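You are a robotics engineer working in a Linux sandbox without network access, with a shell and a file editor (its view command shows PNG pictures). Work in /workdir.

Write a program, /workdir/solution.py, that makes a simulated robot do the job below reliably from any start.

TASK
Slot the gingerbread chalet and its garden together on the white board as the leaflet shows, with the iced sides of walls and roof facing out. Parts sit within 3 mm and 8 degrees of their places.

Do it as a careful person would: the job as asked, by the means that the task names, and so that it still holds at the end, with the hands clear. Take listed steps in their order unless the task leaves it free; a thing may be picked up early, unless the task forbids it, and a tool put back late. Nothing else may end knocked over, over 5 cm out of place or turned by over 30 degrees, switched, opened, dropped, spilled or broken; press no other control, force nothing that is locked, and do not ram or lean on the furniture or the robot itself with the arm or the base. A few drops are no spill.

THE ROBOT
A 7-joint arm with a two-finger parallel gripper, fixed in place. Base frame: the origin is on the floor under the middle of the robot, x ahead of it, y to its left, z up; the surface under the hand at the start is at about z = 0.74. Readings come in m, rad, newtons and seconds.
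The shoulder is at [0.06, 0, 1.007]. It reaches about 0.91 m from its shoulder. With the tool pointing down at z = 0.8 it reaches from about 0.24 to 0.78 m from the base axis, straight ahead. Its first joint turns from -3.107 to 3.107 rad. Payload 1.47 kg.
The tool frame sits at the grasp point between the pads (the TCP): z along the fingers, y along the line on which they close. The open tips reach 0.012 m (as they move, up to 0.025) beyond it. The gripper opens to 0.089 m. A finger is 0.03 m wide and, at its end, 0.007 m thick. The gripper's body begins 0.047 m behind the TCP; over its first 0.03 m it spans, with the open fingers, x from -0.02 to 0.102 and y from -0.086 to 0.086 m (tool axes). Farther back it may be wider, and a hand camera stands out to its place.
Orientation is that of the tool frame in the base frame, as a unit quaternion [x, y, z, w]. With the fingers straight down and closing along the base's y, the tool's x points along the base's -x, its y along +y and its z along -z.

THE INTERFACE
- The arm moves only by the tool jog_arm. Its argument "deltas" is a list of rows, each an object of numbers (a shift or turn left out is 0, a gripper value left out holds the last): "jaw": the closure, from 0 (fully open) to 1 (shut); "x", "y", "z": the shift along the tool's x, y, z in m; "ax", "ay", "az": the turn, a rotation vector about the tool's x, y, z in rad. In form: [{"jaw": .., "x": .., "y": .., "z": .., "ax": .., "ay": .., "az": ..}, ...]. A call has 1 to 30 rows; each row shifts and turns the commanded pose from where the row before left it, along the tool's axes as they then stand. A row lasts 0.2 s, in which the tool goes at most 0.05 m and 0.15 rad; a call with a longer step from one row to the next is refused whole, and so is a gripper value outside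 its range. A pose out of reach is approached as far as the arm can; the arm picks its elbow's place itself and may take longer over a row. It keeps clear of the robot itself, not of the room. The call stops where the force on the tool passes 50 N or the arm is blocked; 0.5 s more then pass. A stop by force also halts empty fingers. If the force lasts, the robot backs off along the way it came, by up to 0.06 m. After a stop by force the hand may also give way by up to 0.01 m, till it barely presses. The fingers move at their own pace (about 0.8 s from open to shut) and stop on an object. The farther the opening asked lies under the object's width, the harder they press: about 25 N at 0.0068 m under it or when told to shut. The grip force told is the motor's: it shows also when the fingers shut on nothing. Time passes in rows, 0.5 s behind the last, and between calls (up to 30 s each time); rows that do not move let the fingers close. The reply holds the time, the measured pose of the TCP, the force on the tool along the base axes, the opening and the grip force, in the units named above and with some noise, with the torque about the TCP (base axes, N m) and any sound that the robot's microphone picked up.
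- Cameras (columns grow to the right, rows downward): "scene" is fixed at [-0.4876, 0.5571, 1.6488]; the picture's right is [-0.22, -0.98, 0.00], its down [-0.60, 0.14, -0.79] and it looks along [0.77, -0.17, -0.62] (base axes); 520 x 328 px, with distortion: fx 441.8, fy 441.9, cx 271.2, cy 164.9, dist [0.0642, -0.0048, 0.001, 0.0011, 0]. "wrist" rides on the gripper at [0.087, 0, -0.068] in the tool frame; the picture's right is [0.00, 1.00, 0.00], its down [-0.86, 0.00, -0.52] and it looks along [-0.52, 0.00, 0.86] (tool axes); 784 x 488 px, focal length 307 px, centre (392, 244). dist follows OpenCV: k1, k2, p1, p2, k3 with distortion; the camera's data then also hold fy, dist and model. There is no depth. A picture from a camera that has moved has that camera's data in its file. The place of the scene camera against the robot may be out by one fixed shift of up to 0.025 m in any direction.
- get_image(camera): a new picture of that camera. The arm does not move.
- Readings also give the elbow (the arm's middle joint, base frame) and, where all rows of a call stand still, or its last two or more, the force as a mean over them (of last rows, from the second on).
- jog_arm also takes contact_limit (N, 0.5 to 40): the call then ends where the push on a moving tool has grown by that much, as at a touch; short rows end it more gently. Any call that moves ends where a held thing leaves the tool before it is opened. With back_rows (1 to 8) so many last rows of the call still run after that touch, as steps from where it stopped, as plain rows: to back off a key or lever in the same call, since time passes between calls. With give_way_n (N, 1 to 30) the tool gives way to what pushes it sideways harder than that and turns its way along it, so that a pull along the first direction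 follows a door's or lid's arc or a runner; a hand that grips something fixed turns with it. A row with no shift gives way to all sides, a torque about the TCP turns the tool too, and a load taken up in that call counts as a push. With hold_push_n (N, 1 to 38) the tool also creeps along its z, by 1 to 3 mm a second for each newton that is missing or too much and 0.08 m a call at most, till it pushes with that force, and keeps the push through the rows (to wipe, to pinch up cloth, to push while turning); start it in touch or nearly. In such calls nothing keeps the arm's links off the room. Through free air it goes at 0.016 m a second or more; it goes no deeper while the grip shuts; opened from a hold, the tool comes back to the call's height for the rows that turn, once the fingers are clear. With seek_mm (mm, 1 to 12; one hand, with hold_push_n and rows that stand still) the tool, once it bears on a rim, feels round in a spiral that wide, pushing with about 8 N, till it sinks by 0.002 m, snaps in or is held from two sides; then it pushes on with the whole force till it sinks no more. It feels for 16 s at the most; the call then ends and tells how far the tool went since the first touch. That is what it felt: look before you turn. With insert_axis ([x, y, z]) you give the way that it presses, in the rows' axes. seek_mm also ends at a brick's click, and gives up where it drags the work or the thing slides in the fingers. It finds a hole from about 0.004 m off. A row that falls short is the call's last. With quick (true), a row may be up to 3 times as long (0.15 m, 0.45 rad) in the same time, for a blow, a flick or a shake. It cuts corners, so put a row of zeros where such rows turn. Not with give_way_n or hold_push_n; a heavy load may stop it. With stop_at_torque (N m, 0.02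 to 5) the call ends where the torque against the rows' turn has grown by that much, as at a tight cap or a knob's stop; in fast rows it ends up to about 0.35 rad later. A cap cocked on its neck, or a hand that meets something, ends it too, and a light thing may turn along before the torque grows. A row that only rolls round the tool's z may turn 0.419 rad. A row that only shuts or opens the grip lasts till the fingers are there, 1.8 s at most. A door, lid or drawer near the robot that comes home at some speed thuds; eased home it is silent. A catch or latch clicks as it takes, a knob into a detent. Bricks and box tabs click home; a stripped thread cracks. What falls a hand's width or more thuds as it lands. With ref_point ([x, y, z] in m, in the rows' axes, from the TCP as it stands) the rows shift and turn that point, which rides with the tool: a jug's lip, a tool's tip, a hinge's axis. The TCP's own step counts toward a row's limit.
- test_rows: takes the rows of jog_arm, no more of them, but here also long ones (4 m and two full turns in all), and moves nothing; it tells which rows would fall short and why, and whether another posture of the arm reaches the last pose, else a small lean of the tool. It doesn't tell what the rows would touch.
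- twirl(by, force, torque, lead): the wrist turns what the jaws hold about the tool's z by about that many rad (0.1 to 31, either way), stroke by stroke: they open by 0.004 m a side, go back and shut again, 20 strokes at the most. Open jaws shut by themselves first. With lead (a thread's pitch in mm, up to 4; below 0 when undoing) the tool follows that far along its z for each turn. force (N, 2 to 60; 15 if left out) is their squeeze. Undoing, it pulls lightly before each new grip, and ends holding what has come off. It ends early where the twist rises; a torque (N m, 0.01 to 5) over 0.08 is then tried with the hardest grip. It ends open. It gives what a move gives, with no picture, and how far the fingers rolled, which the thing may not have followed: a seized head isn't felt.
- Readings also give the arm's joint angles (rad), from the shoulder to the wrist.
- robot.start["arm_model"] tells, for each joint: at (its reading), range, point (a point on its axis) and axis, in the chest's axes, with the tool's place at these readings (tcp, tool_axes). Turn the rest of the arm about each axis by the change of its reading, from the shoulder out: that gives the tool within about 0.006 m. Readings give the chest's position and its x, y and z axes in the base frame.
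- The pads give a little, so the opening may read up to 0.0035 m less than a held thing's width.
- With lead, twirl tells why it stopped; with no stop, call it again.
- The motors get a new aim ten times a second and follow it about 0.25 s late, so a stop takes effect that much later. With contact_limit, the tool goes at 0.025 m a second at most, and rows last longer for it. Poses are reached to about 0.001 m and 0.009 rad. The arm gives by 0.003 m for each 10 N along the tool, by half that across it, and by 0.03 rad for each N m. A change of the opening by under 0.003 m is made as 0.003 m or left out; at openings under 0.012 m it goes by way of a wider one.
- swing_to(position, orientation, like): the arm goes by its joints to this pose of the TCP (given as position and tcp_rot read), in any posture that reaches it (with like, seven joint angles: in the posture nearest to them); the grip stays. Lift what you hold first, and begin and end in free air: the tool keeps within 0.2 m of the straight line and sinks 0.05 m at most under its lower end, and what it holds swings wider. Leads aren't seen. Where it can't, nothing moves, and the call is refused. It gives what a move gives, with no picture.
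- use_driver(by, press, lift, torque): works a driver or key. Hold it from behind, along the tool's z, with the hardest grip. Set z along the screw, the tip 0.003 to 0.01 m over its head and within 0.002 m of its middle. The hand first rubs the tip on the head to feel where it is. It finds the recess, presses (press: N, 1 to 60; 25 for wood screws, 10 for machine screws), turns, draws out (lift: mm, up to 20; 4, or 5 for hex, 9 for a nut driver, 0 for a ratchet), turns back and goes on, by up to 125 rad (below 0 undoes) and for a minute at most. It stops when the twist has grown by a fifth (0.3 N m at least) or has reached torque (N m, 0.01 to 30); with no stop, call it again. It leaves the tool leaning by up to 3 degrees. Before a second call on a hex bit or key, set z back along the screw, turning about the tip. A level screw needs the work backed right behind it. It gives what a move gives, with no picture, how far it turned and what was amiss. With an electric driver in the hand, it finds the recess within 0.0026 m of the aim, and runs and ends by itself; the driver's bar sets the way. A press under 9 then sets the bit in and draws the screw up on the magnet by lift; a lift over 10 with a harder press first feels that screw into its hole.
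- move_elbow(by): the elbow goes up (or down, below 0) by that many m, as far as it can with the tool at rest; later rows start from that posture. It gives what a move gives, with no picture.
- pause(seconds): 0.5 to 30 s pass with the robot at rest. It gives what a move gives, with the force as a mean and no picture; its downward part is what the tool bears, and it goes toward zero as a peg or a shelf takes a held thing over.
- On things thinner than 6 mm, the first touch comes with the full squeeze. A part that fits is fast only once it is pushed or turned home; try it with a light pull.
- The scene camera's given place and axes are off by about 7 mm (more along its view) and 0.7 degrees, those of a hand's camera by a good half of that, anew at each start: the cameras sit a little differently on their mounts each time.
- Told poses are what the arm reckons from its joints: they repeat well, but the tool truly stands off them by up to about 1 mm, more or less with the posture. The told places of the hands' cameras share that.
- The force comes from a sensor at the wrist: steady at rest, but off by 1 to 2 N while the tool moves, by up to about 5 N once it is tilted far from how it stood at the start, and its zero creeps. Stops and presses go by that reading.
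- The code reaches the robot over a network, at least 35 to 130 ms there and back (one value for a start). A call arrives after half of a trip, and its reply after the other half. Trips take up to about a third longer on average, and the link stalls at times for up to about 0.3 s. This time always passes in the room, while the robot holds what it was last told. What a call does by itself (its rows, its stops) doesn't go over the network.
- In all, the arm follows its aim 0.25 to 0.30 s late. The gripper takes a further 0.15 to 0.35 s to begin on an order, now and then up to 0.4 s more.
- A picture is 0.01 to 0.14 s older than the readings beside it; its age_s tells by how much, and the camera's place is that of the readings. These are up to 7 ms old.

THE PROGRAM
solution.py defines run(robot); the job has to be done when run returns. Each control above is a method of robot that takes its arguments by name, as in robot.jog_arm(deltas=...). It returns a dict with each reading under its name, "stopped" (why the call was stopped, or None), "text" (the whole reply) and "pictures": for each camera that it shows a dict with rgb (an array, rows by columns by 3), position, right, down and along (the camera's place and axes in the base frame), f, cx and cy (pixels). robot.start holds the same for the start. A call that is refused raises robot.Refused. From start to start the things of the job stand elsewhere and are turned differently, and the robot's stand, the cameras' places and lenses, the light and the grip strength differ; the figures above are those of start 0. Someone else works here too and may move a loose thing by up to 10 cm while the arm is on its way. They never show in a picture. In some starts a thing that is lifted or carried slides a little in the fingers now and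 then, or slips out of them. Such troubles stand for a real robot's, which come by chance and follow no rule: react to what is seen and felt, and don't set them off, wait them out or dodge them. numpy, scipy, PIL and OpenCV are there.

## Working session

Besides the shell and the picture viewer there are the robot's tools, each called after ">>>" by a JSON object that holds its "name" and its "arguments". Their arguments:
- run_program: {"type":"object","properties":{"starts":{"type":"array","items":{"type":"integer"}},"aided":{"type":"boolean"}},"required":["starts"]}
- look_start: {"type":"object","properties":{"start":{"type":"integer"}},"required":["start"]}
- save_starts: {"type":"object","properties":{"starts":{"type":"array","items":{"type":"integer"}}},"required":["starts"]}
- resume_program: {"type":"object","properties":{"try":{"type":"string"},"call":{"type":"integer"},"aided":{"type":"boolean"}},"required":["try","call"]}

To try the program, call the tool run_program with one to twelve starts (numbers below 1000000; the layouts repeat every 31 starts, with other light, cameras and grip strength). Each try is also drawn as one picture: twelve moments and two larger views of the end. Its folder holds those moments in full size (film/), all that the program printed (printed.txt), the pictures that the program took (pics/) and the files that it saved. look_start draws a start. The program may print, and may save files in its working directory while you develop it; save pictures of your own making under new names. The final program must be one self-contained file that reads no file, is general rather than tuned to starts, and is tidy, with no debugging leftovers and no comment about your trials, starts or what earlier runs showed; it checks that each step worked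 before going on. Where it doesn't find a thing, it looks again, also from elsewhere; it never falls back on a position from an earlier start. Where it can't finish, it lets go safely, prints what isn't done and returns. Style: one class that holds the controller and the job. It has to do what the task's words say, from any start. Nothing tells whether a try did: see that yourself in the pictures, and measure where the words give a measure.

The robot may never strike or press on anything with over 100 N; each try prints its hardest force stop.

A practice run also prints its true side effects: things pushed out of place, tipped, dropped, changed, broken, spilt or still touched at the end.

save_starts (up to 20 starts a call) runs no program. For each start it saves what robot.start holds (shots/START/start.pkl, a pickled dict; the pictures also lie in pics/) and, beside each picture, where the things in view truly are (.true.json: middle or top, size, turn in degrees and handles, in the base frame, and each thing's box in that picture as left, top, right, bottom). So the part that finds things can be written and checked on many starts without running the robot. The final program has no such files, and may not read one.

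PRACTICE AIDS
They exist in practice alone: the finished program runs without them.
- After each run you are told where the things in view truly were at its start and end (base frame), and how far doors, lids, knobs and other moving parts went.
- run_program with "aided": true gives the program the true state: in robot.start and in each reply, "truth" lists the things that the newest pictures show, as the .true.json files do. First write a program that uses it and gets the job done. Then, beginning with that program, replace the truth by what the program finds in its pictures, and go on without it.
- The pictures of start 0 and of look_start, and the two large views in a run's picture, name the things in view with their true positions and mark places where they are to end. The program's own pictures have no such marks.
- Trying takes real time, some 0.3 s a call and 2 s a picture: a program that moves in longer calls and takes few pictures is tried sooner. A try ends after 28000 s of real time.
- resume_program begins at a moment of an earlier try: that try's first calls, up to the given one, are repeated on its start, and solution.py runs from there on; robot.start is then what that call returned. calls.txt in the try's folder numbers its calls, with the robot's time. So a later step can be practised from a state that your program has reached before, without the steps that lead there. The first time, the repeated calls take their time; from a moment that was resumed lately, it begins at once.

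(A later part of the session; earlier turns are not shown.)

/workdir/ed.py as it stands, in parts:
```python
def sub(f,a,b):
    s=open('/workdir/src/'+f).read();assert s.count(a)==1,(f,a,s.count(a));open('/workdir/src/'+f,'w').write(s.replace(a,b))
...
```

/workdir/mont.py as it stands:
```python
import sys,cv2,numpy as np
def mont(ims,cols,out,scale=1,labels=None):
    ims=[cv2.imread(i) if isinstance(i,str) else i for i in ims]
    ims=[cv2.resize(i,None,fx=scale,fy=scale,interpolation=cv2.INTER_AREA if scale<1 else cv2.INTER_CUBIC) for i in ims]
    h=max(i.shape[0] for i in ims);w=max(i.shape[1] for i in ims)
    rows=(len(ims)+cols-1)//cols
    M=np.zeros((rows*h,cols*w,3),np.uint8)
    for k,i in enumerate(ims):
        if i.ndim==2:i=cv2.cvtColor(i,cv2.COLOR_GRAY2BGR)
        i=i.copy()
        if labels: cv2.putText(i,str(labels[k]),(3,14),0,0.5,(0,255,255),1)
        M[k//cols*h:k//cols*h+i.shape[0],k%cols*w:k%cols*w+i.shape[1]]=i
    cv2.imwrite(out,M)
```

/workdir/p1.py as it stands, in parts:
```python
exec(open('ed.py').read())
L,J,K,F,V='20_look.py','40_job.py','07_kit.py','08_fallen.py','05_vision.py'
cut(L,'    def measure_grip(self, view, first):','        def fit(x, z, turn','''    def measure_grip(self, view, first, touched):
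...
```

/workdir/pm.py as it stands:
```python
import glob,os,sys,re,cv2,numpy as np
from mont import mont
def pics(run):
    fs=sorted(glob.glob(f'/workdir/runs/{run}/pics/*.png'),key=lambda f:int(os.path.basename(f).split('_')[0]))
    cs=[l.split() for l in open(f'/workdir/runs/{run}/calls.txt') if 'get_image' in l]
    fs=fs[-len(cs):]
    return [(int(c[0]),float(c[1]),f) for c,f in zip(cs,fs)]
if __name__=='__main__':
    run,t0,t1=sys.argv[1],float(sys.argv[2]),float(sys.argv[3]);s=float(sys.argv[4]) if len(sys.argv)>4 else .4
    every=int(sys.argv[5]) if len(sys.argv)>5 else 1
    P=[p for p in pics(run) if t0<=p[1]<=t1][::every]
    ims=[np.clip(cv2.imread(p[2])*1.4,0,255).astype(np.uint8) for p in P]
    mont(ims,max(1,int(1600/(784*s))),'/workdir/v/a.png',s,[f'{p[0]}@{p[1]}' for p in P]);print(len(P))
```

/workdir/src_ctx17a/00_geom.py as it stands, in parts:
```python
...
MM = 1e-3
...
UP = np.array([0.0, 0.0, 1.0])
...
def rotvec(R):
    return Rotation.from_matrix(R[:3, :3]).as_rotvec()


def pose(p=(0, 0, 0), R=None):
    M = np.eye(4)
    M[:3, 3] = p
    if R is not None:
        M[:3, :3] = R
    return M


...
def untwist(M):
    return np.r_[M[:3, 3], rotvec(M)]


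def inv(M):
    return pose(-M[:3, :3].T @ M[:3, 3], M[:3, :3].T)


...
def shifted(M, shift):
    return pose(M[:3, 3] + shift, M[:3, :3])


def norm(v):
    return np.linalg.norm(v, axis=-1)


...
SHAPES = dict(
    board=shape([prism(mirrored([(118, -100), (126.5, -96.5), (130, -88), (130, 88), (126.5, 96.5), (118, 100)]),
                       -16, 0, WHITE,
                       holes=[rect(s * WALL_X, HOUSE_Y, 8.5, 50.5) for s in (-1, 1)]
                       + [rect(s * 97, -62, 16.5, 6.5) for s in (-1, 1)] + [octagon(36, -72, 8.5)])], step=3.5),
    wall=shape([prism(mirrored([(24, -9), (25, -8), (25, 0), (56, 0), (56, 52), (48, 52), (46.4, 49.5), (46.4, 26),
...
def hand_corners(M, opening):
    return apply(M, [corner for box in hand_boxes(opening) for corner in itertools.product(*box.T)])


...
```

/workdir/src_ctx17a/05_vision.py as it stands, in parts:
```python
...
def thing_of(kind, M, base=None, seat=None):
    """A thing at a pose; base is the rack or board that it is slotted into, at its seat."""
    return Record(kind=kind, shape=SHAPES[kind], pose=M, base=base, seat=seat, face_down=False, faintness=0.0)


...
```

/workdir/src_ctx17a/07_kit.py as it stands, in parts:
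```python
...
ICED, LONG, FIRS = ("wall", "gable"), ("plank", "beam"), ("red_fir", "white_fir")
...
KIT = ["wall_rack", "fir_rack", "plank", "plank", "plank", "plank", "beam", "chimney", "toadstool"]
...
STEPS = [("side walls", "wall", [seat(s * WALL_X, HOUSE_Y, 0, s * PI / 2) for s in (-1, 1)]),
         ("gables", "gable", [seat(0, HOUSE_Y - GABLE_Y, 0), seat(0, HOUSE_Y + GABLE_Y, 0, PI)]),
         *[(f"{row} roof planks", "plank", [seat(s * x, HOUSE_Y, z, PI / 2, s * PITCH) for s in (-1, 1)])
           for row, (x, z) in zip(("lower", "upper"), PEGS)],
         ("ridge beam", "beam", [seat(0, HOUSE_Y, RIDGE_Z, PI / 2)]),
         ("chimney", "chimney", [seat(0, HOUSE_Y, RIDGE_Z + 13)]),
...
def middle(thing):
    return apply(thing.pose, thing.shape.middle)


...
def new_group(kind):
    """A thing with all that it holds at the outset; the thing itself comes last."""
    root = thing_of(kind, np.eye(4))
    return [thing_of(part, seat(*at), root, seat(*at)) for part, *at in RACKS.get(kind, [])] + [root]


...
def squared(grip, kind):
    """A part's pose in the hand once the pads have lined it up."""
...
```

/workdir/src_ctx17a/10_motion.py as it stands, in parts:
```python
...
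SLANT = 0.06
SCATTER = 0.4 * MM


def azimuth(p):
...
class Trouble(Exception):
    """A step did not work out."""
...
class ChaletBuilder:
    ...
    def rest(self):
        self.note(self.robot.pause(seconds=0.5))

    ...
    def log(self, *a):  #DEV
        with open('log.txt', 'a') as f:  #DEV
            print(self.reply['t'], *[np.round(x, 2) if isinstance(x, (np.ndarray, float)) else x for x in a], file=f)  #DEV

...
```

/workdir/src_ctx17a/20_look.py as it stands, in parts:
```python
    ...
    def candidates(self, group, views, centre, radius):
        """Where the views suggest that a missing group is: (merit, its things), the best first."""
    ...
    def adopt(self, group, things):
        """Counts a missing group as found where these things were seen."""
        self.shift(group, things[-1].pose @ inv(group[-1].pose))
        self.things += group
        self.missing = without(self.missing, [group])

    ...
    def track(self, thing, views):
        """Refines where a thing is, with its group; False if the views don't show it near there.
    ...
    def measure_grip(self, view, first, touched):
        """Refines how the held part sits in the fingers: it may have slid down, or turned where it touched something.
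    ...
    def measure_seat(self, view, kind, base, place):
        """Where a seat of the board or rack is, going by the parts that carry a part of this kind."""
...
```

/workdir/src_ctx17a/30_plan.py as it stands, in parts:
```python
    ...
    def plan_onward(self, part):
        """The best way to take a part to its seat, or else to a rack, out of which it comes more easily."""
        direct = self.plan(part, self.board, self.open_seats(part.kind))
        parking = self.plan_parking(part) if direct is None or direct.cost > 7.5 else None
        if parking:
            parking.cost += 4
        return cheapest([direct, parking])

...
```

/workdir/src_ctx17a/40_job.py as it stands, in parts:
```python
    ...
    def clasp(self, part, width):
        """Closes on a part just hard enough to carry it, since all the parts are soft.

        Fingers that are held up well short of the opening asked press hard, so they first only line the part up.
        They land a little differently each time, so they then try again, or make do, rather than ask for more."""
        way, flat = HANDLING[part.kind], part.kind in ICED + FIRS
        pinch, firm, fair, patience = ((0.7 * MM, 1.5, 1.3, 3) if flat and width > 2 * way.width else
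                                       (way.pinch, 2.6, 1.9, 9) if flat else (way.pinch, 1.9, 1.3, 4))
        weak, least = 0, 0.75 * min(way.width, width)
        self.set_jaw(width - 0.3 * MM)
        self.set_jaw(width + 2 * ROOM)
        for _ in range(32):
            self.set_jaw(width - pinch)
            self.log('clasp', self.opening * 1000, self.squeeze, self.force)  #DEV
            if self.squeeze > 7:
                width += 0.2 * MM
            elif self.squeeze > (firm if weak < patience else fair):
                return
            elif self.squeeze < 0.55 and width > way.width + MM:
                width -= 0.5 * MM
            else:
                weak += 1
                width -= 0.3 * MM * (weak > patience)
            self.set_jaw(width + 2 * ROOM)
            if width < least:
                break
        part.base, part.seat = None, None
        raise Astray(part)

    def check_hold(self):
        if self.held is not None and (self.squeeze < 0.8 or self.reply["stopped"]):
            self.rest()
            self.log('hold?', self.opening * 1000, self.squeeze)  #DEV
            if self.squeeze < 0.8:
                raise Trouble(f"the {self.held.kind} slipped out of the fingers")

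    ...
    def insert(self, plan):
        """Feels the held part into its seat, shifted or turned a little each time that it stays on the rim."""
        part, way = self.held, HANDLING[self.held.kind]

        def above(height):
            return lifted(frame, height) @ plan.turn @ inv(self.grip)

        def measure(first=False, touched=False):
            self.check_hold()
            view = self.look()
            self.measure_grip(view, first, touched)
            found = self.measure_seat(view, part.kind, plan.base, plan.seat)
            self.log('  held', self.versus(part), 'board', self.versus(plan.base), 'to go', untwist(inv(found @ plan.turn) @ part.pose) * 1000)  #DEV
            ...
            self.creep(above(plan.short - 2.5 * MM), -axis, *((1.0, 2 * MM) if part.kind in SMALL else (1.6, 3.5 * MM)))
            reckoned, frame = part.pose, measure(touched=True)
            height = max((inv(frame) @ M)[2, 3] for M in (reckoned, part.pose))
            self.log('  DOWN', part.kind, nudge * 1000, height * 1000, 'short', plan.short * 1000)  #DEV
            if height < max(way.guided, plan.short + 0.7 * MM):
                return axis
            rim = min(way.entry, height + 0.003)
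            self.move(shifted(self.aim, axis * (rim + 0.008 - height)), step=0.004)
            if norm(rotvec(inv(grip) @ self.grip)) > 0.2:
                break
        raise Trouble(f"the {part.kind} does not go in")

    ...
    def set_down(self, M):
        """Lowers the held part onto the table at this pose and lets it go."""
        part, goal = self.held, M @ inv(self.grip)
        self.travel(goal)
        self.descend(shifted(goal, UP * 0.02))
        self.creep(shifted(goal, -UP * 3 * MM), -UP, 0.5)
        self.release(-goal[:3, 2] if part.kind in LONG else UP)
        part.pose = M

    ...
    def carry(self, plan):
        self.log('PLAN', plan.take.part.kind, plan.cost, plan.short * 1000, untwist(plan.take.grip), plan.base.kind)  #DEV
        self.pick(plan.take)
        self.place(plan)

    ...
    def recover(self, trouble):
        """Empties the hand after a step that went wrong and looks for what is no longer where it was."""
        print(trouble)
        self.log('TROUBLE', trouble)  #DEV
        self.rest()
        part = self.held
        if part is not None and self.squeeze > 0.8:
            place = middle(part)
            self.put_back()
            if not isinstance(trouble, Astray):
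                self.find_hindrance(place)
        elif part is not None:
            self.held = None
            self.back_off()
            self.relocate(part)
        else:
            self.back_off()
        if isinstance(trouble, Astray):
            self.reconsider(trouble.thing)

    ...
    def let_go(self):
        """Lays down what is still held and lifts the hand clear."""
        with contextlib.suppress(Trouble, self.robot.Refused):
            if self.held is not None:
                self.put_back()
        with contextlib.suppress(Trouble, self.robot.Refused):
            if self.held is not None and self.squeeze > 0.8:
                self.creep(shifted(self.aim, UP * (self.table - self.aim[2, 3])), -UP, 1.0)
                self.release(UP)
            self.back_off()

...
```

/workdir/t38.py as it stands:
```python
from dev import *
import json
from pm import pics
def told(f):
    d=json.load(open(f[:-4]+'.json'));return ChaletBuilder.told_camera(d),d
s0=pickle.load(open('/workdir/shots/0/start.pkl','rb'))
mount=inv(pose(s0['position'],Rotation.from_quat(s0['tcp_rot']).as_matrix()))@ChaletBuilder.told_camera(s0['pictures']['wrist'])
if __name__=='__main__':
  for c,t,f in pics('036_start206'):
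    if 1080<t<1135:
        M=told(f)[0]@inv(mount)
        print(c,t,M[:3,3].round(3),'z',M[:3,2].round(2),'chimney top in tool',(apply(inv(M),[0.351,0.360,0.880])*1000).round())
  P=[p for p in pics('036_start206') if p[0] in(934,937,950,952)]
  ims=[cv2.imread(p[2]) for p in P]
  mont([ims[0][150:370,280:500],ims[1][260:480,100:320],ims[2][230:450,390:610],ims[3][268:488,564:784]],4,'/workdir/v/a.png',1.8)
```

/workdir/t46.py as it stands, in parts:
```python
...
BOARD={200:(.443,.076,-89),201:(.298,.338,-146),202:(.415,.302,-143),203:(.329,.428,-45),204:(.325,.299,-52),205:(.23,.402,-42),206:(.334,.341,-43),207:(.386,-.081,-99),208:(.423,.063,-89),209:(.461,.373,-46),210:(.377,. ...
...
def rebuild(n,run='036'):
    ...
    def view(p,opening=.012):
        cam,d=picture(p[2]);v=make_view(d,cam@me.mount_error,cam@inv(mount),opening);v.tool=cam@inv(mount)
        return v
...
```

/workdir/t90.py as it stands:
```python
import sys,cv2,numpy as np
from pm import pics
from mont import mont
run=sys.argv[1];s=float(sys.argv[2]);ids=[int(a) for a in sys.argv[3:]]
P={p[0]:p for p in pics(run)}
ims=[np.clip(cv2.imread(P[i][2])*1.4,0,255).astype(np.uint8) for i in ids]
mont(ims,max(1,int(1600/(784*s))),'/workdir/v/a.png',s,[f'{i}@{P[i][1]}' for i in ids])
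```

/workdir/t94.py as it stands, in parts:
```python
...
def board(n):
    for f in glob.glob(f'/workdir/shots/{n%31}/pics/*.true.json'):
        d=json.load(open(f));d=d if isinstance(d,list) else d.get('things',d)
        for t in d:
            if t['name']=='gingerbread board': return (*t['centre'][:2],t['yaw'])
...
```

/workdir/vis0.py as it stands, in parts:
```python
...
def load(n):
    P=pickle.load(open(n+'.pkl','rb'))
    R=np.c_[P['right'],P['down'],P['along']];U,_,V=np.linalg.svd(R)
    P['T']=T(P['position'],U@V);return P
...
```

View /workdir/runs/063_start418/film.png

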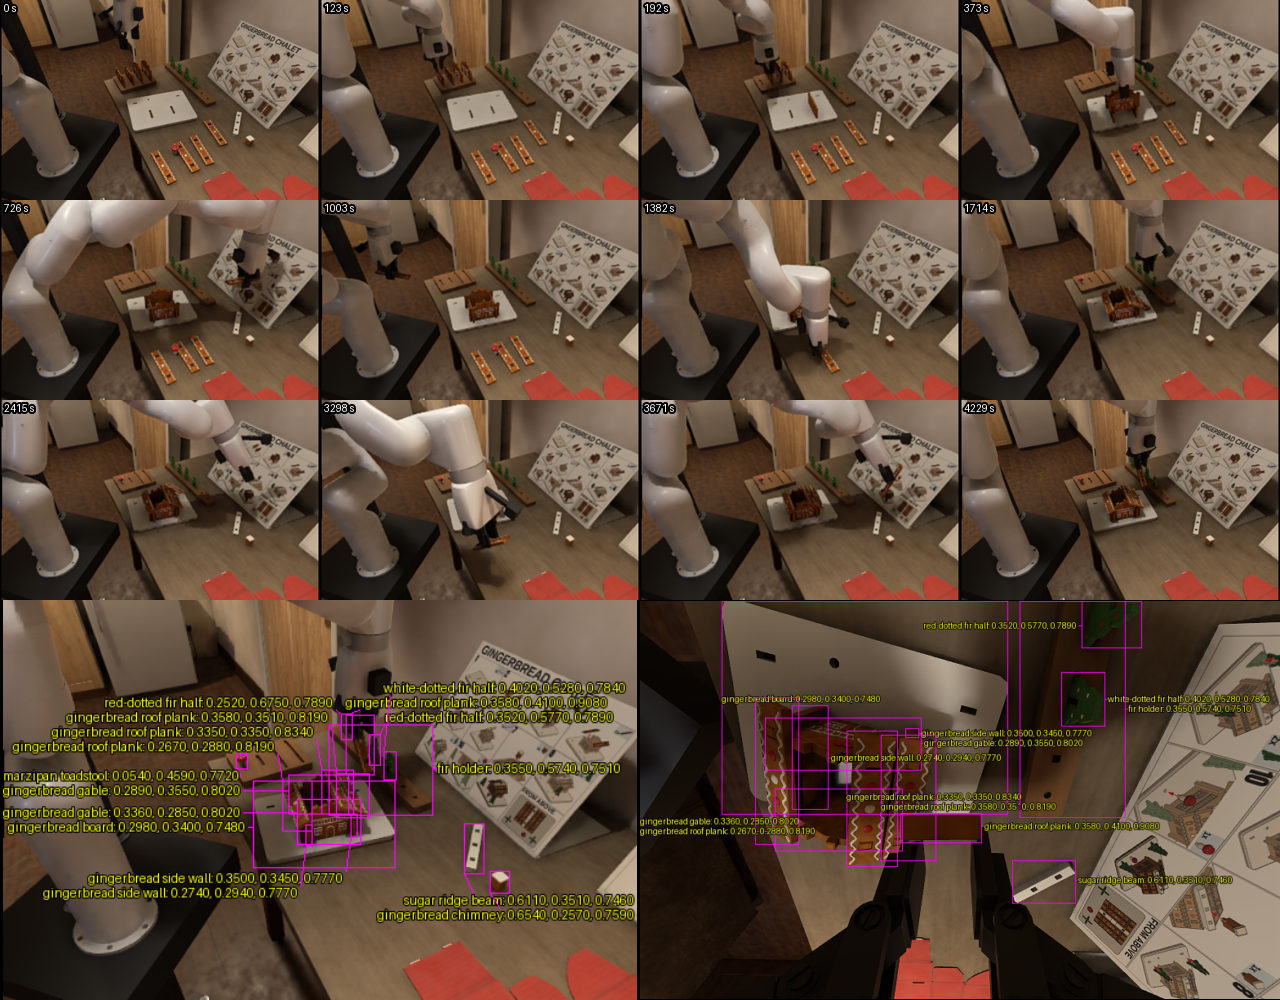

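```bash
cd /workdir
python - <<'E'
from pm import *
P=pics('063_start418');print(len(P));print(' '.join(f'{p[1]:.0f}' for p in P if 650<p[1]<2600))
E
```

```text
518
652 688 691 697 701 703 708 723 726 728 733 741 744 749 753 754 758 767 771 775 778 782 786 788 799 811 814 819 823 826 830 846 850 852 856 868 871 877 881 882 886 899 903 907 910 916 920 922 926 935 939 940 944 952 955 962 966 968 973 985 988 994 997 999 1003 1016 1020 1025 1029 1031 1036 1044 1047 1052 1056 1058 1062 1070 1074 1076 1081 1106 1109 1111 1115 1143 1147 1149 1154 1180 1183 1186 1190 1217 1223 1241 1244 1277 1282 1292 1298 1312 1315 1359 1363 1370 1374 1402 1407 1426 1431 1435 1437 1441 1459 1464 1488 1490 1516 1520 1525 1529 1532 1535 1539 1543 1546 1549 1555 1558 1562 1566 1572 1576 1584 1587 1590 1594 1600 1604 1606 1611 1627 1630 1639 1642 1646 1649 1654 1658 1660 1665 1707 1714 1718 1720 1724 1766 1772 1776 1778 1783 1825 1832 1836 1838 1843 1884 1891 1898 1900 1905 1946 2014 2018 2020 2024 2067 2113 2117 2119 2124 2160 2163 2167 2170 2174 2178 2180 2184 2199 2202 2206 2209 2214 2218 2220 2225 2240 2244 2247 2250 2257 2260 2269 2272 2278 2282 2284 2289 2328 2369 2373 2375 2380 2415 2418 2422 2425 2429 2433 2435 2440 2453 2457 2462 2466 2468 2473 2486 2489 2494 2498 2500 2504 2520 2523 2527 2530 2536 2540 2550 2554 2556 2560 2573 2576 2582 2586 2588 2592
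```

```bash
cd /workdir && python pm.py 063_start418 500 660 0.4; awk '$2>=520 && $2<=660' runs/063_start418/calls.txt | awk '{printf "%s@%s:%s ", $1,$2,substr($4,1,3)}'
```

```text
9
417@520.2:pau 418@521.0:jog 419@522.3:pau 420@523.1:jog 421@524.2:pau 422@525.0:jog 423@526.0:pau 424@526.8:jog 425@527.9:pau 426@528.7:jog 427@529.7:pau 428@530.5:jog 429@531.4:jog 430@532.4:pau 431@533.2:jog 432@534.3:pau 433@535.1:jog 434@536.1:pau 435@537.0:jog 436@538.0:pau 437@538.8:jog 438@539.9:pau 439@540.7:jog 440@541.7:pau 441@542.5:jog 442@543.6:pau 443@543.6:get 444@545.4:jog 445@545.5:get 446@546.7:jog 447@547.7:pau 448@548.6:jog 449@549.4:jog 450@550.2:jog 451@551.0:jog 452@551.8:jog 453@552.8:pau 454@553.6:jog 455@554.7:pau 456@555.5:jog 457@556.5:pau 458@557.4:jog 459@558.4:pau 460@559.2:jog 461@560.3:pau 462@561.1:jog 463@562.1:pau 464@563.0:jog 465@563.8:jog 466@564.8:pau 467@565.6:jog 468@566.4:jog 469@567.5:pau 470@568.3:jog 471@569.3:pau 472@570.1:jog 473@571.2:pau 474@572.0:jog 475@573.0:pau 476@573.9:jog 477@574.9:pau 478@575.8:jog 479@576.8:pau 480@577.6:jog 481@578.4:jog 482@579.5:pau 483@580.3:jog 484@581.4:pau 485@582.4:pau 486@582.5:get 487@584.4:jog 488@585.5:pau 489@585.5:get 490@586.8:jog 491@587.9:pau 492@588.7:jog 493@589.5:jog 494@590.4:jog 495@591.1:jog 496@592.0:jog 497@592.8:jog 498@593.6:jog 499@594.4:jog 500@595.5:pau 501@596.3:jog 502@597.4:pau 503@598.2:jog 504@599.2:pau 505@600.0:jog 506@601.1:pau 507@602.0:jog 508@602.8:jog 509@603.9:pau 510@604.7:jog 511@605.7:pau 512@606.5:jog 513@607.6:pau 514@608.4:jog 515@609.4:pau 516@610.2:jog 517@611.0:jog 518@612.1:pau 519@612.9:jog 520@613.9:pau 521@614.7:jog 522@615.8:pau 523@616.6:jog 524@617.6:pau 525@618.5:jog 526@619.5:pau 527@620.3:jog 528@621.1:jog 529@622.2:pau 530@623.0:jog 531@623.8:jog 532@624.8:pau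 533@624.9:get 534@626.7:jog 535@627.7:pau 536@628.8:pau 537@630.2:jog 538@631.8:jog 539@634.3:jog 540@640.8:jog 541@640.9:get 542@644.8:jog 543@644.8:get 544@647.1:jog 545@647.1:get 546@651.8:jog 547@651.9:get 
```

View /workdir/v/a.png

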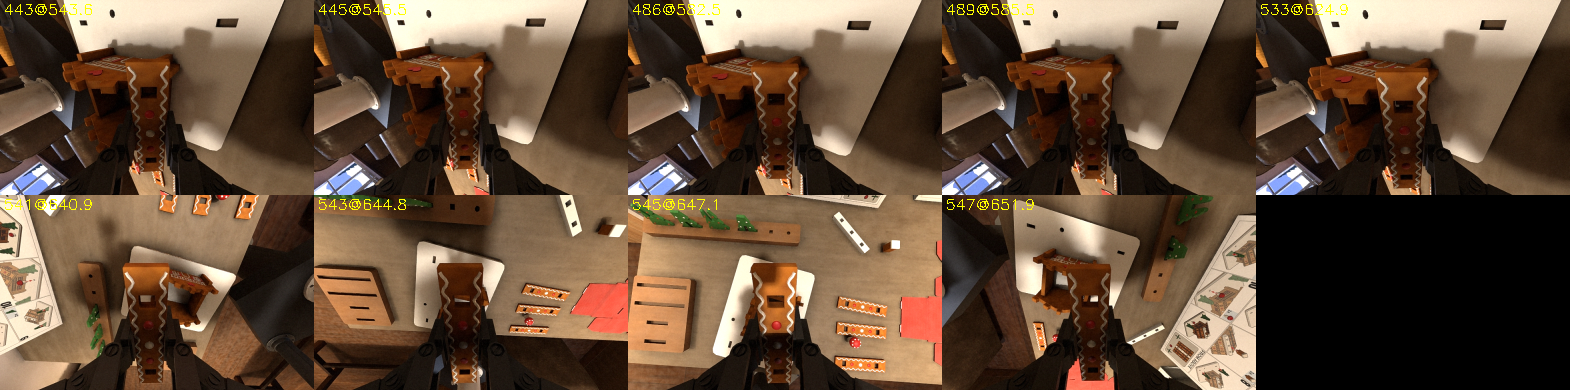

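```bash
cd /workdir && awk '$2>=440 && $2<=502' runs/063_start418/calls.txt | awk '{printf "%s@%s:%s ", $1,$2,substr($4,1,3)}'; python - <<'E'
from pm import *
P=[p for p in pics('063_start418') if 450<p[1]<642]
mont([np.clip(cv2.imread(p[2])[100:488,240:540]*1.7,0,255).astype(np.uint8) for p in P],5,'/workdir/v/a.png',1.05,[f'{p[0]}@{p[1]}' for p in P])
E
```

```text
347@442.6:jog 348@442.7:get 349@444.5:jog 350@445.6:pau 351@446.4:jog 352@447.2:jog 353@447.9:jog 354@449.4:jog 355@450.6:jog 356@453.2:jog 357@454.2:jog 358@455.4:jog 359@456.7:jog 360@457.9:jog 361@459.1:jog 362@460.5:jog 363@461.7:jog 364@462.9:jog 365@464.3:jog 366@465.5:jog 367@466.7:jog 368@467.9:jog 369@469.6:jog 370@476.2:jog 371@477.4:jog 372@477.4:get 373@480.1:jog 374@480.2:get 375@481.7:jog 376@482.8:pau 377@483.6:jog 378@484.4:jog 379@485.2:jog 380@486.0:jog 381@486.9:jog 382@487.7:jog 383@488.7:pau 384@489.5:jog 385@490.6:pau 386@491.4:jog 387@492.4:pau 388@493.2:jog 389@494.3:pau 390@495.1:jog 391@496.2:pau 392@497.0:jog 393@498.0:pau 394@498.8:jog 395@499.9:pau 396@500.7:jog 397@501.8:pau 
```

View /workdir/v/a.png

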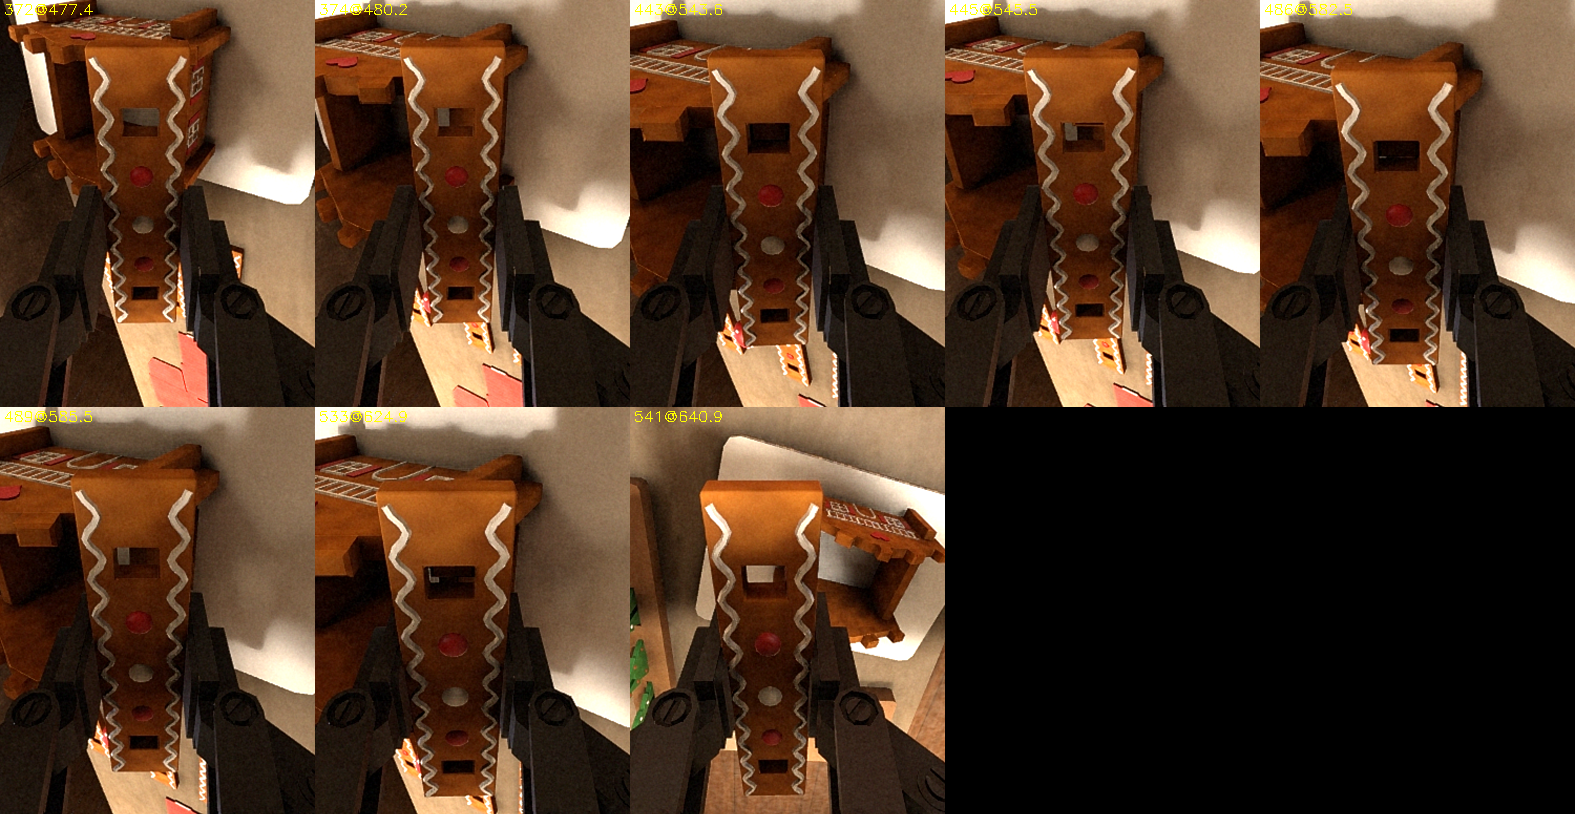

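```bash
cd /workdir && python - <<'E'
import glob,re,numpy as np,collections
H=[];C=collections.defaultdict(list);S=collections.defaultdict(list)
for f in sorted(glob.glob('runs/0[3-6]*/log.txt')):
    kind=None;last=None;n=0;cre=[]
    for l in open(f):
        w=l.split()
        if len(w)<2: continue
        if w[1]=='hold?': H.append((f[5:17],kind,float(w[2]),float(w[3])))
        if w[1]=='PLAN': kind=w[2];n=0
        if w[1] in('STOPOVER','TURNOVER'): kind='x'
        if w[1]=='clasp': last=float(w[3]);n+=1;cre=[];S[kind].append((float(w[2]),last))
        if w[1]=='creep':
            try: cre.append(float(w[-2] if w[-1]=='m' else w[-1]))
            except: pass
        if w[1]=='DOWN' and last is not None and cre:
            h=float(w[-3]);sh=float(w[-1]);C[kind].append((n,last,cre[0],min(cre),h-sh));last=None
print(len(H),np.percentile([h[3] for h in H if h[3]<.8],[0,25,50,75,90,97,100]))
print([h for h in H if .5<h[3]<1.2])
np.set_printoptions(precision=2,suppress=True)
for k,v in C.items():
    v=np.array(v);print(k,len(v),'n',np.percentile(v[:,0],[50,90,100]),'clasp',np.percentile(v[:,1],[0,5,25,50,90,100]),'at seat',np.percentile(v[:,2],[0,5,25,50]),'min',np.percentile(v[:,3],[0,5,25,50]))
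v=np.array(C['plank'])
for a,b in ((0,1.9),(1.9,2.5),(2.5,3.5),(3.5,9)):
    m=(v[:,1]>=a)&(v[:,1]<b);print(a,b,m.sum(),v[m,2].mean(),v[m,3].min())
s=np.array(S['plank']);print(np.histogram(s[:,1],[0,.55,1,1.3,1.9,2.5,3.5,5,7,12,40]))
s=np.array(S['beam']);print(np.histogram(s[:,1],[0,.55,1,1.3,1.9,2.5,3.5,5,7,12,40]))
E
```

```text
36 [0.    0.    0.    0.1   0.1   0.104 0.2  ]
[]
wall 91 n [5. 6. 6.] clasp [2.7 2.8 3.3 3.6 4.  4.3] at seat [2.1  2.65 3.3  3.5 ] min [1.3  2.25 2.7  3.  ]
gable 90 n [6. 6. 6.] clasp [2.9 3.1 3.3 3.5 4.  4.6] at seat [2.8 3.  3.3 3.5] min [2.2 2.4 2.7 2.9]
plank 186 n [1. 1. 4.] clasp [2.1 2.8 3.4 3.9 5.7 6.7] at seat [2.3  2.7  3.4  3.95] min [1.9  2.23 2.8  3.3 ]
beam 49 n [1. 1. 4.] clasp [3.4  4.24 4.8  5.   5.72 7.  ] at seat [3.5  3.84 4.6  5.  ] min [2.8  3.48 4.1  4.4 ]
chimney 84 n [ 2.  8. 24.] clasp [1.5 2.  2.2 2.3 3.  3.7] at seat [1.2  1.52 2.   2.2 ] min [0.9  1.1  1.5  1.75]
red_fir 110 n [ 1.  2. 13.] clasp [2.1  2.54 4.2  4.9  5.6  6.3 ] at seat [1.8  2.7  4.1  4.85] min [1.8  2.2  3.6  4.45]
white_fir 101 n [1. 1. 2.] clasp [3.7 4.1 4.6 5.1 5.7 6. ] at seat [3.4 4.  4.7 5.1] min [2.6 3.4 4.1 4.5]
toadstool 58 n [1. 2. 6.] clasp [1.9 2.  2.2 2.4 3.1 3.4] at seat [1.5 1.7 2.2 2.5] min [1.1 1.2 1.6 1.8]<stdin>:24: RuntimeWarning: Mean of empty slice.
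numpy/_core/_methods.py:144: RuntimeWarning: invalid value encountered in scalar divide
  ret = ret.dtype.type(ret / rcount)
Traceback (most recent call last):
  File "<stdin>", line 24, in <module>
ValueError: zero-size array to reduction operation minimum which has no identity
```

```bash
cd /workdir && cat > solution.py <<'E'
import numpy as np
def run(robot):
    def show(tag,r): print(tag,round(r['opening']*1000,1),r['finger_force'],r['ft_force'],np.round(r['position'],4))
    show('start',robot.start)
    def jaw(w): return robot.jog_arm(deltas=[dict(jaw=1-w/88.8)])
    for w in (28.9,28.9,28.9,28.6,28.3,28.0,27.7):
        jaw(39.9);show(w,jaw(w))
    jaw(39.9);robot.jog_arm(deltas=[dict(z=-.03)]);robot.get_image(camera='wrist')
E
grep -n "^FULL\|FULL =" src/*.py
```

```text
src/00_geom.py:19:FULL = 0.089
```

>>> {"name": "resume_program", "arguments": {"try": "063_start418", "call": 356}}

```text
start 418: the program ran to its end; ended at 473 s after 17 calls; force stops 0; side effects: none; picture: runs/064_start418/film.png
truly, at the start (base frame, m): gingerbread board middle [0.298, 0.339, 0.748], turned -146.0 degrees; gingerbread side wall middle [0.054, 0.459, 0.783], turned -45.0 degrees; gingerbread gable middle [0.117, 0.523, 0.798], turned -45.0 degrees; gingerbread side wall middle [0.085, 0.491, 0.783], turned -45.0 degrees; gingerbread gable middle [0.149, 0.555, 0.798], turned -45.0 degrees; gingerbread roof plank middle [0.397, 0.078, 0.744], turned 45.0 degrees; gingerbread roof plank middle [0.458, 0.139, 0.744], turned 43.0 degrees; gingerbread roof plank middle [0.501, 0.183, 0.744], turned 38.0 degrees; gingerbread roof plank middle [0.535, 0.279, 0.744], turned 37.0 degrees; sugar ridge beam middle [0.611, 0.351, 0.746],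 turned -3.0 degrees; red-dotted fir half middle [0.252, 0.675, 0.789], turned -44.0 degrees; white-dotted fir half middle [0.302, 0.626, 0.784], turned -44.0 degrees; red-dotted fir half middle [0.352, 0.577, 0.789], turned -44.0 degrees; white-dotted fir half middle [0.402, 0.528, 0.784], turned -44.0 degrees; gingerbread chimney middle [0.654, 0.257, 0.759], turned -134.0 degrees; marzipan toadstool middle [0.419, 0.142, 0.759], turned 66.0 degrees
truly, at the end (base frame, m): gingerbread board middle [0.298, 0.339, 0.748], turned -146.0 degrees; gingerbread side wall middle [0.35, 0.343, 0.777], turned 123.0 degrees; gingerbread gable middle [0.289, 0.353, 0.802], turned -146.0 degrees; gingerbread side wall middle [0.273, 0.293, 0.777], turned -57.0 degrees; gingerbread gable middle [0.334, 0.283, 0.802], turned 33.0 degrees; gingerbread roof plank middle [0.397, 0.078, 0.744], turned 45.0 degrees; gingerbread roof plank middle [0.458, 0.139, 0.744], turned 43.0 degrees; gingerbread roof plank middle [0.501, 0.183, 0.744], turned 38.0 degrees; gingerbread roof plank middle [0.534, 0.279, 0.744], turned 37.0 degrees; sugar ridge beam middle [0.611, 0.351, 0.746], turned -3.0 degrees; red-dotted fir half middle [0.252, 0.675, 0.789], turned -44.0 degrees; white-dotted fir half middle [0.302, 0.626, 0.784], turned -44.0 degrees; red-dotted fir half middle [0.352, 0.577, 0.789], turned -44.0 degrees; white-dotted fir half middle [0.402, 0.528, 0.784], turned -44.0 degrees; gingerbread chimney middle [0.654, 0.257, 0.759], turned -134.0 degrees; marzipan toadstool middle [0.419, 0.142, 0.759], turned 66.0 degrees
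start 27.3 22.1 [-0.3, 0.0, 0.5] [0.5351 0.2798 0.7679]
28.9 29.2 0.1 [-0.1, 0.1, 0.0] [0.5351 0.2798 0.7679]
28.9 29.2 0.0 [0.0, 0.0, 0.2] [0.5351 0.2798 0.7679]
28.9 29.2 0.1 [-0.1, 0.1, 0.0] [0.5351 0.2798 0.7679]
28.6 28.9 1.4 [-0.2, 0.2, 0.2] [0.5351 0.2798 0.7679]
28.3 28.9 1.1 [-0.1, 0.0, 0.1] [0.5351 0.2798 0.7679]
28.0 28.9 1.5 [-0.4, 0.0, -0.2] [0.5351 0.2798 0.7679]
27.7 28.4 2.2 [-0.2, 0.3, 0.1] [0.5351 0.2798 0.7679]
```

```bash
cd /workdir && cp final_063.py solution.py
```

```text
(no output)
```

```bash
cd /workdir && python - <<'E'
from pm import *
P=pics('063_start418')
print(' '.join(f'{p[0]}@{p[1]:.0f}' for a,p in zip(P,P[1:]) if p[1]>1150 and p[0]-a[0]>2))
E
```

```text
742@1217 756@1241 794@1277 798@1282 802@1292 816@1312 866@1359 870@1363 873@1370 896@1402 921@1426 925@1431 934@1459 952@1488 982@1516 986@1520 1020@1584 1041@1639 1060@1707 1066@1714 1076@1766 1082@1772 1093@1825 1099@1832 1109@1884 1115@1891 1121@1898 1129@1946 1193@2014 1204@2067 1247@2113 1303@2269 1318@2328 1356@2369 1405@2520 1421@2550 1443@2609 1482@2659 1515@2690 1519@2695 1695@2871 1708@2922 1742@2965 1755@2976 1768@2988 1780@2999 1809@3027 1819@3043 1964@3459 2141@3991
```

```bash
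cd /workdir && python t90.py 063_start418 0.4 742 1193 1247 1356 1482 1515 1519 1695 1708 1742 1755 1768 1780 1809 1819 1964
```

```text
(no output)
```

View /workdir/v/a.png

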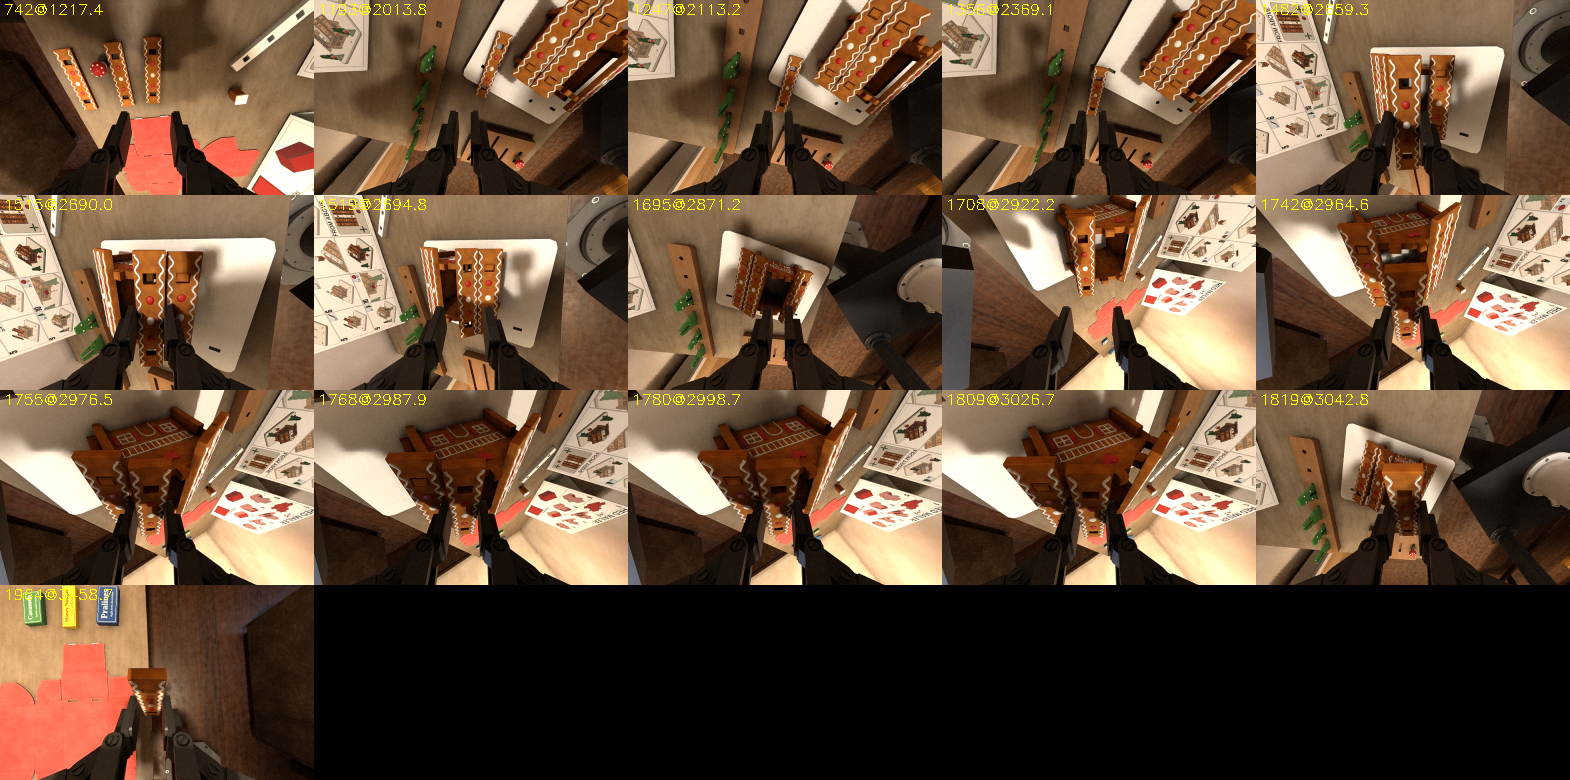

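```bash
cd /workdir && grep -n "squeeze [<>]" src/*.py | grep -v DEV && python - <<'E'
from ed import *
sub('10_motion.py','''SCATTER = 0.4 * MM
''','''SCATTER = 0.4 * MM
EMPTY = 0.35
''')
sub('40_job.py','''(self.squeeze < 0.8 or self.reply["stopped"])''','''(self.squeeze < EMPTY or self.reply["stopped"])''')
sub('40_job.py','''            if self.squeeze < 0.8:''','''            if self.squeeze < EMPTY:''')
sub('40_job.py','''if part is not None and self.squeeze > 0.8:''','''if part is not None and self.squeeze > EMPTY:''')
sub('40_job.py','''if self.held is not None and self.squeeze > 0.8:''','''if self.held is not None and self.squeeze > EMPTY:''')
sub('40_job.py','''                                       (way.pinch, 2.6, 1.9, 9) if flat else (way.pinch, 1.9, 1.3, 4))
''','''                                       (way.pinch, 2.6, 1.9, 9) if flat else
                                       (way.pinch, 2.3, 2.1, 2) if part.kind in LONG else (way.pinch, 1.9, 1.3, 4))
''')
sub('40_job.py','''        """Feels the held part into its seat, shifted or turned a little each time that it stays on the rim."""
''','''        """Feels the held part into its seat, shifted or turned a little each time that it stays on the rim.

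        A part that has turned in the fingers, or a plank that has been pushed up between them, needs a new grip."""
''')
sub('40_job.py','''            if norm(rotvec(inv(grip) @ self.grip)) > 0.2:
''','''            slip = untwist(inv(grip) @ self.grip)
            if norm(slip[3:]) > 0.2 or (part.kind in LONG and slip[2] > 5 * MM):
''')
sub('40_job.py','''        """Lowers the held part onto the table at this pose and lets it go."""
        part, goal = self.held, M @ inv(self.grip)
''','''        """Lowers the held part to this pose on the table, as far as the fingers allow, and lets it go."""
        part, goal = self.held, M @ inv(self.grip)
        goal = shifted(goal, UP * max(0.0, self.table - hand_corners(goal, self.opening)[:, 2].min()))
''')
E
grep -n "def untwist" -A4 src/00_geom.py
cat > t95.py <<'E'
from t46 import *
BOARD[418]=(.298,.339,-146)
me=rebuild(418,'063')
P={p[0]:p for p in me.P}
V=[me.view(p) for p in me.P[:8]]
me.surveyed=False;me.vacant=[];me.blocked=[];me.missing=[];me.held=None
for kind in KIT:
    g=new_group(kind);me.missing=[g]
    sc,th=me.candidates(g,V,me.board.pose[:3,3],.65)[0];print(kind,round(sc,2),middle(th[-1]))
    me.adopt(g,th)
me.things=[t for t in me.things if t.kind not in ICED]
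me.surveyed=True
for name,kind,seats in STEPS[:2]:
    for s in seats: me.things.append(thing_of(kind,me.board.pose@s,me.board,s))
part=max((t for t in me.things if t.kind=='plank'),key=lambda t:t.pose[1,3])
v=me.view(P[348],.04);print(me.track(part,[v]));me.vacant=[part.pose];me.origin=thing_of('plank',part.pose)
me.grip=squared(inv(v.tool)@part.pose,'plank');me.grip[2,3]=.025;me.held=part;me.held_width=.0307;print(me.grip)
s=min(STEPS[2][2],key=lambda s:norm((me.board.pose@s)[:3,3]-me.view(P[443]).tool[:3,3]))
for k,i in enumerate((372,374,443,445,486,489,533)):
    v=me.view(P[i],.029);me.tool=v.tool;me.opening=.029
    part.pose=v.tool@me.grip;me.measure_grip(v,k==0,k>=2)
    if k==0: g0=me.grip
    f=me.measure_seat(v,'plank',me.board,s)
    print(i,'part in seat',(inv(f)@part.pose)[:3,3]*1000,'slip',untwist(inv(g0)@me.grip)*1000)
pickle.dump({k:v for k,v in vars(me).items() if k not in('log','versus','view','P')},open('c418.pkl','wb'))
E
python t95.py
```

```text
src/40_job.py:18:            if self.squeeze > 7:
src/40_job.py:20:            elif self.squeeze > (firm if weak < patience else fair):
src/40_job.py:22:            elif self.squeeze < 0.55 and width > way.width + MM:
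src/40_job.py:34:        if self.held is not None and (self.squeeze < 0.8 or self.reply["stopped"]):
src/40_job.py:37:            if self.squeeze < 0.8:
src/40_job.py:342:        if part is not None and self.squeeze > 0.8:
src/40_job.py:439:            if self.held is not None and self.squeeze > 0.8:
42:def untwist(M):
43-    return np.r_[M[:3, 3], rotvec(M)]
44-
45-
46-def inv(M):
wall_rack 2.74 [0.1  0.51 0.75]
fir_rack 2.62 [0.36 0.58 0.75]
plank 2.24 [0.4  0.08 0.74]
plank 2.18 [0.46 0.14 0.74]
plank 2.06 [0.5  0.18 0.74]
plank 1.84 [0.54 0.28 0.74]
beam 1.78 [0.61 0.35 0.75]
chimney 1.93 [0.66 0.26 0.76]
toadstool 1.52 [0.42 0.14 0.76]
True
[[-1.    0.    0.01 -0.  ]
 [ 0.    1.    0.   -0.  ]
 [-0.01  0.   -1.    0.03]
 [ 0.    0.    0.    1.  ]]
372 part in seat [  0.97 -16.65  67.37] slip [0. 0. 0. 0. 0. 0.]
374 part in seat [-1.46  0.43 26.96] slip [ 0.31 -0.18 -0.73  0.42 -7.39  0.31]
443 part in seat [-0.49  0.59  7.21] slip [  0.56  -0.19   8.95  -1.   -13.75  -0.46]
445 part in seat [-0.51 -0.72 16.35] slip [ 0.63 -0.32  7.41 -2.44  6.45 -4.68]
486 part in seat [-2.54  0.62  5.19] slip [ 0.12 -0.83 13.27 -2.   73.56 -3.45]
489 part in seat [-2.31 -0.03 14.98] slip [ 0.13 -1.1  13.31 -0.9  73.25 -0.96]
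533 part in seat [-0.96 -0.26  4.97] slip [ 0.09 -1.06 22.53 -1.23 59.13 -2.5 ]
```

```bash
cd /workdir && cat > h418.py <<'E'
import sys,glob,base64,zlib,pickle
from t38 import *
st=pickle.load(open('c418.pkl','rb'))
st.update(mount=mount,missing=[],doubt=SCATTER**2)
for th in st['things']+[st['origin']]: th.shape=None
blob=base64.b64encode(zlib.compress(pickle.dumps(st))).decode()
src=''.join(open(x).read() for x in sorted(glob.glob('src/*.py')))
src+=f'''

def run(robot):
    import pickle,zlib,base64
    b=ChaletBuilder.__new__(ChaletBuilder);b.__dict__.update(pickle.loads(zlib.decompress(base64.b64decode("{blob}"))));b.robot=robot
    b.arm=pickle.loads(base64.b64decode("{base64.b64encode(pickle.dumps(s0['arm_model'])).decode()}"))
    b.arm=robot.start.get('arm_model',b.arm);b.truth=None
    for t in b.things: t.shape=SHAPES[t.kind]
    part=b.held
    for _ in range(3): b.rest();print('squeeze',b.squeeze,b.opening)
    b.aim=b.tool.copy()
    b.recover(Trouble('the plank does not go in'))
    b.carry(b.plan_onward(part))
    print('SEATED',part.base is b.board)
'''
open('solution.py','w').write(src)
E
python h418.py
```

```text
(no output)
```

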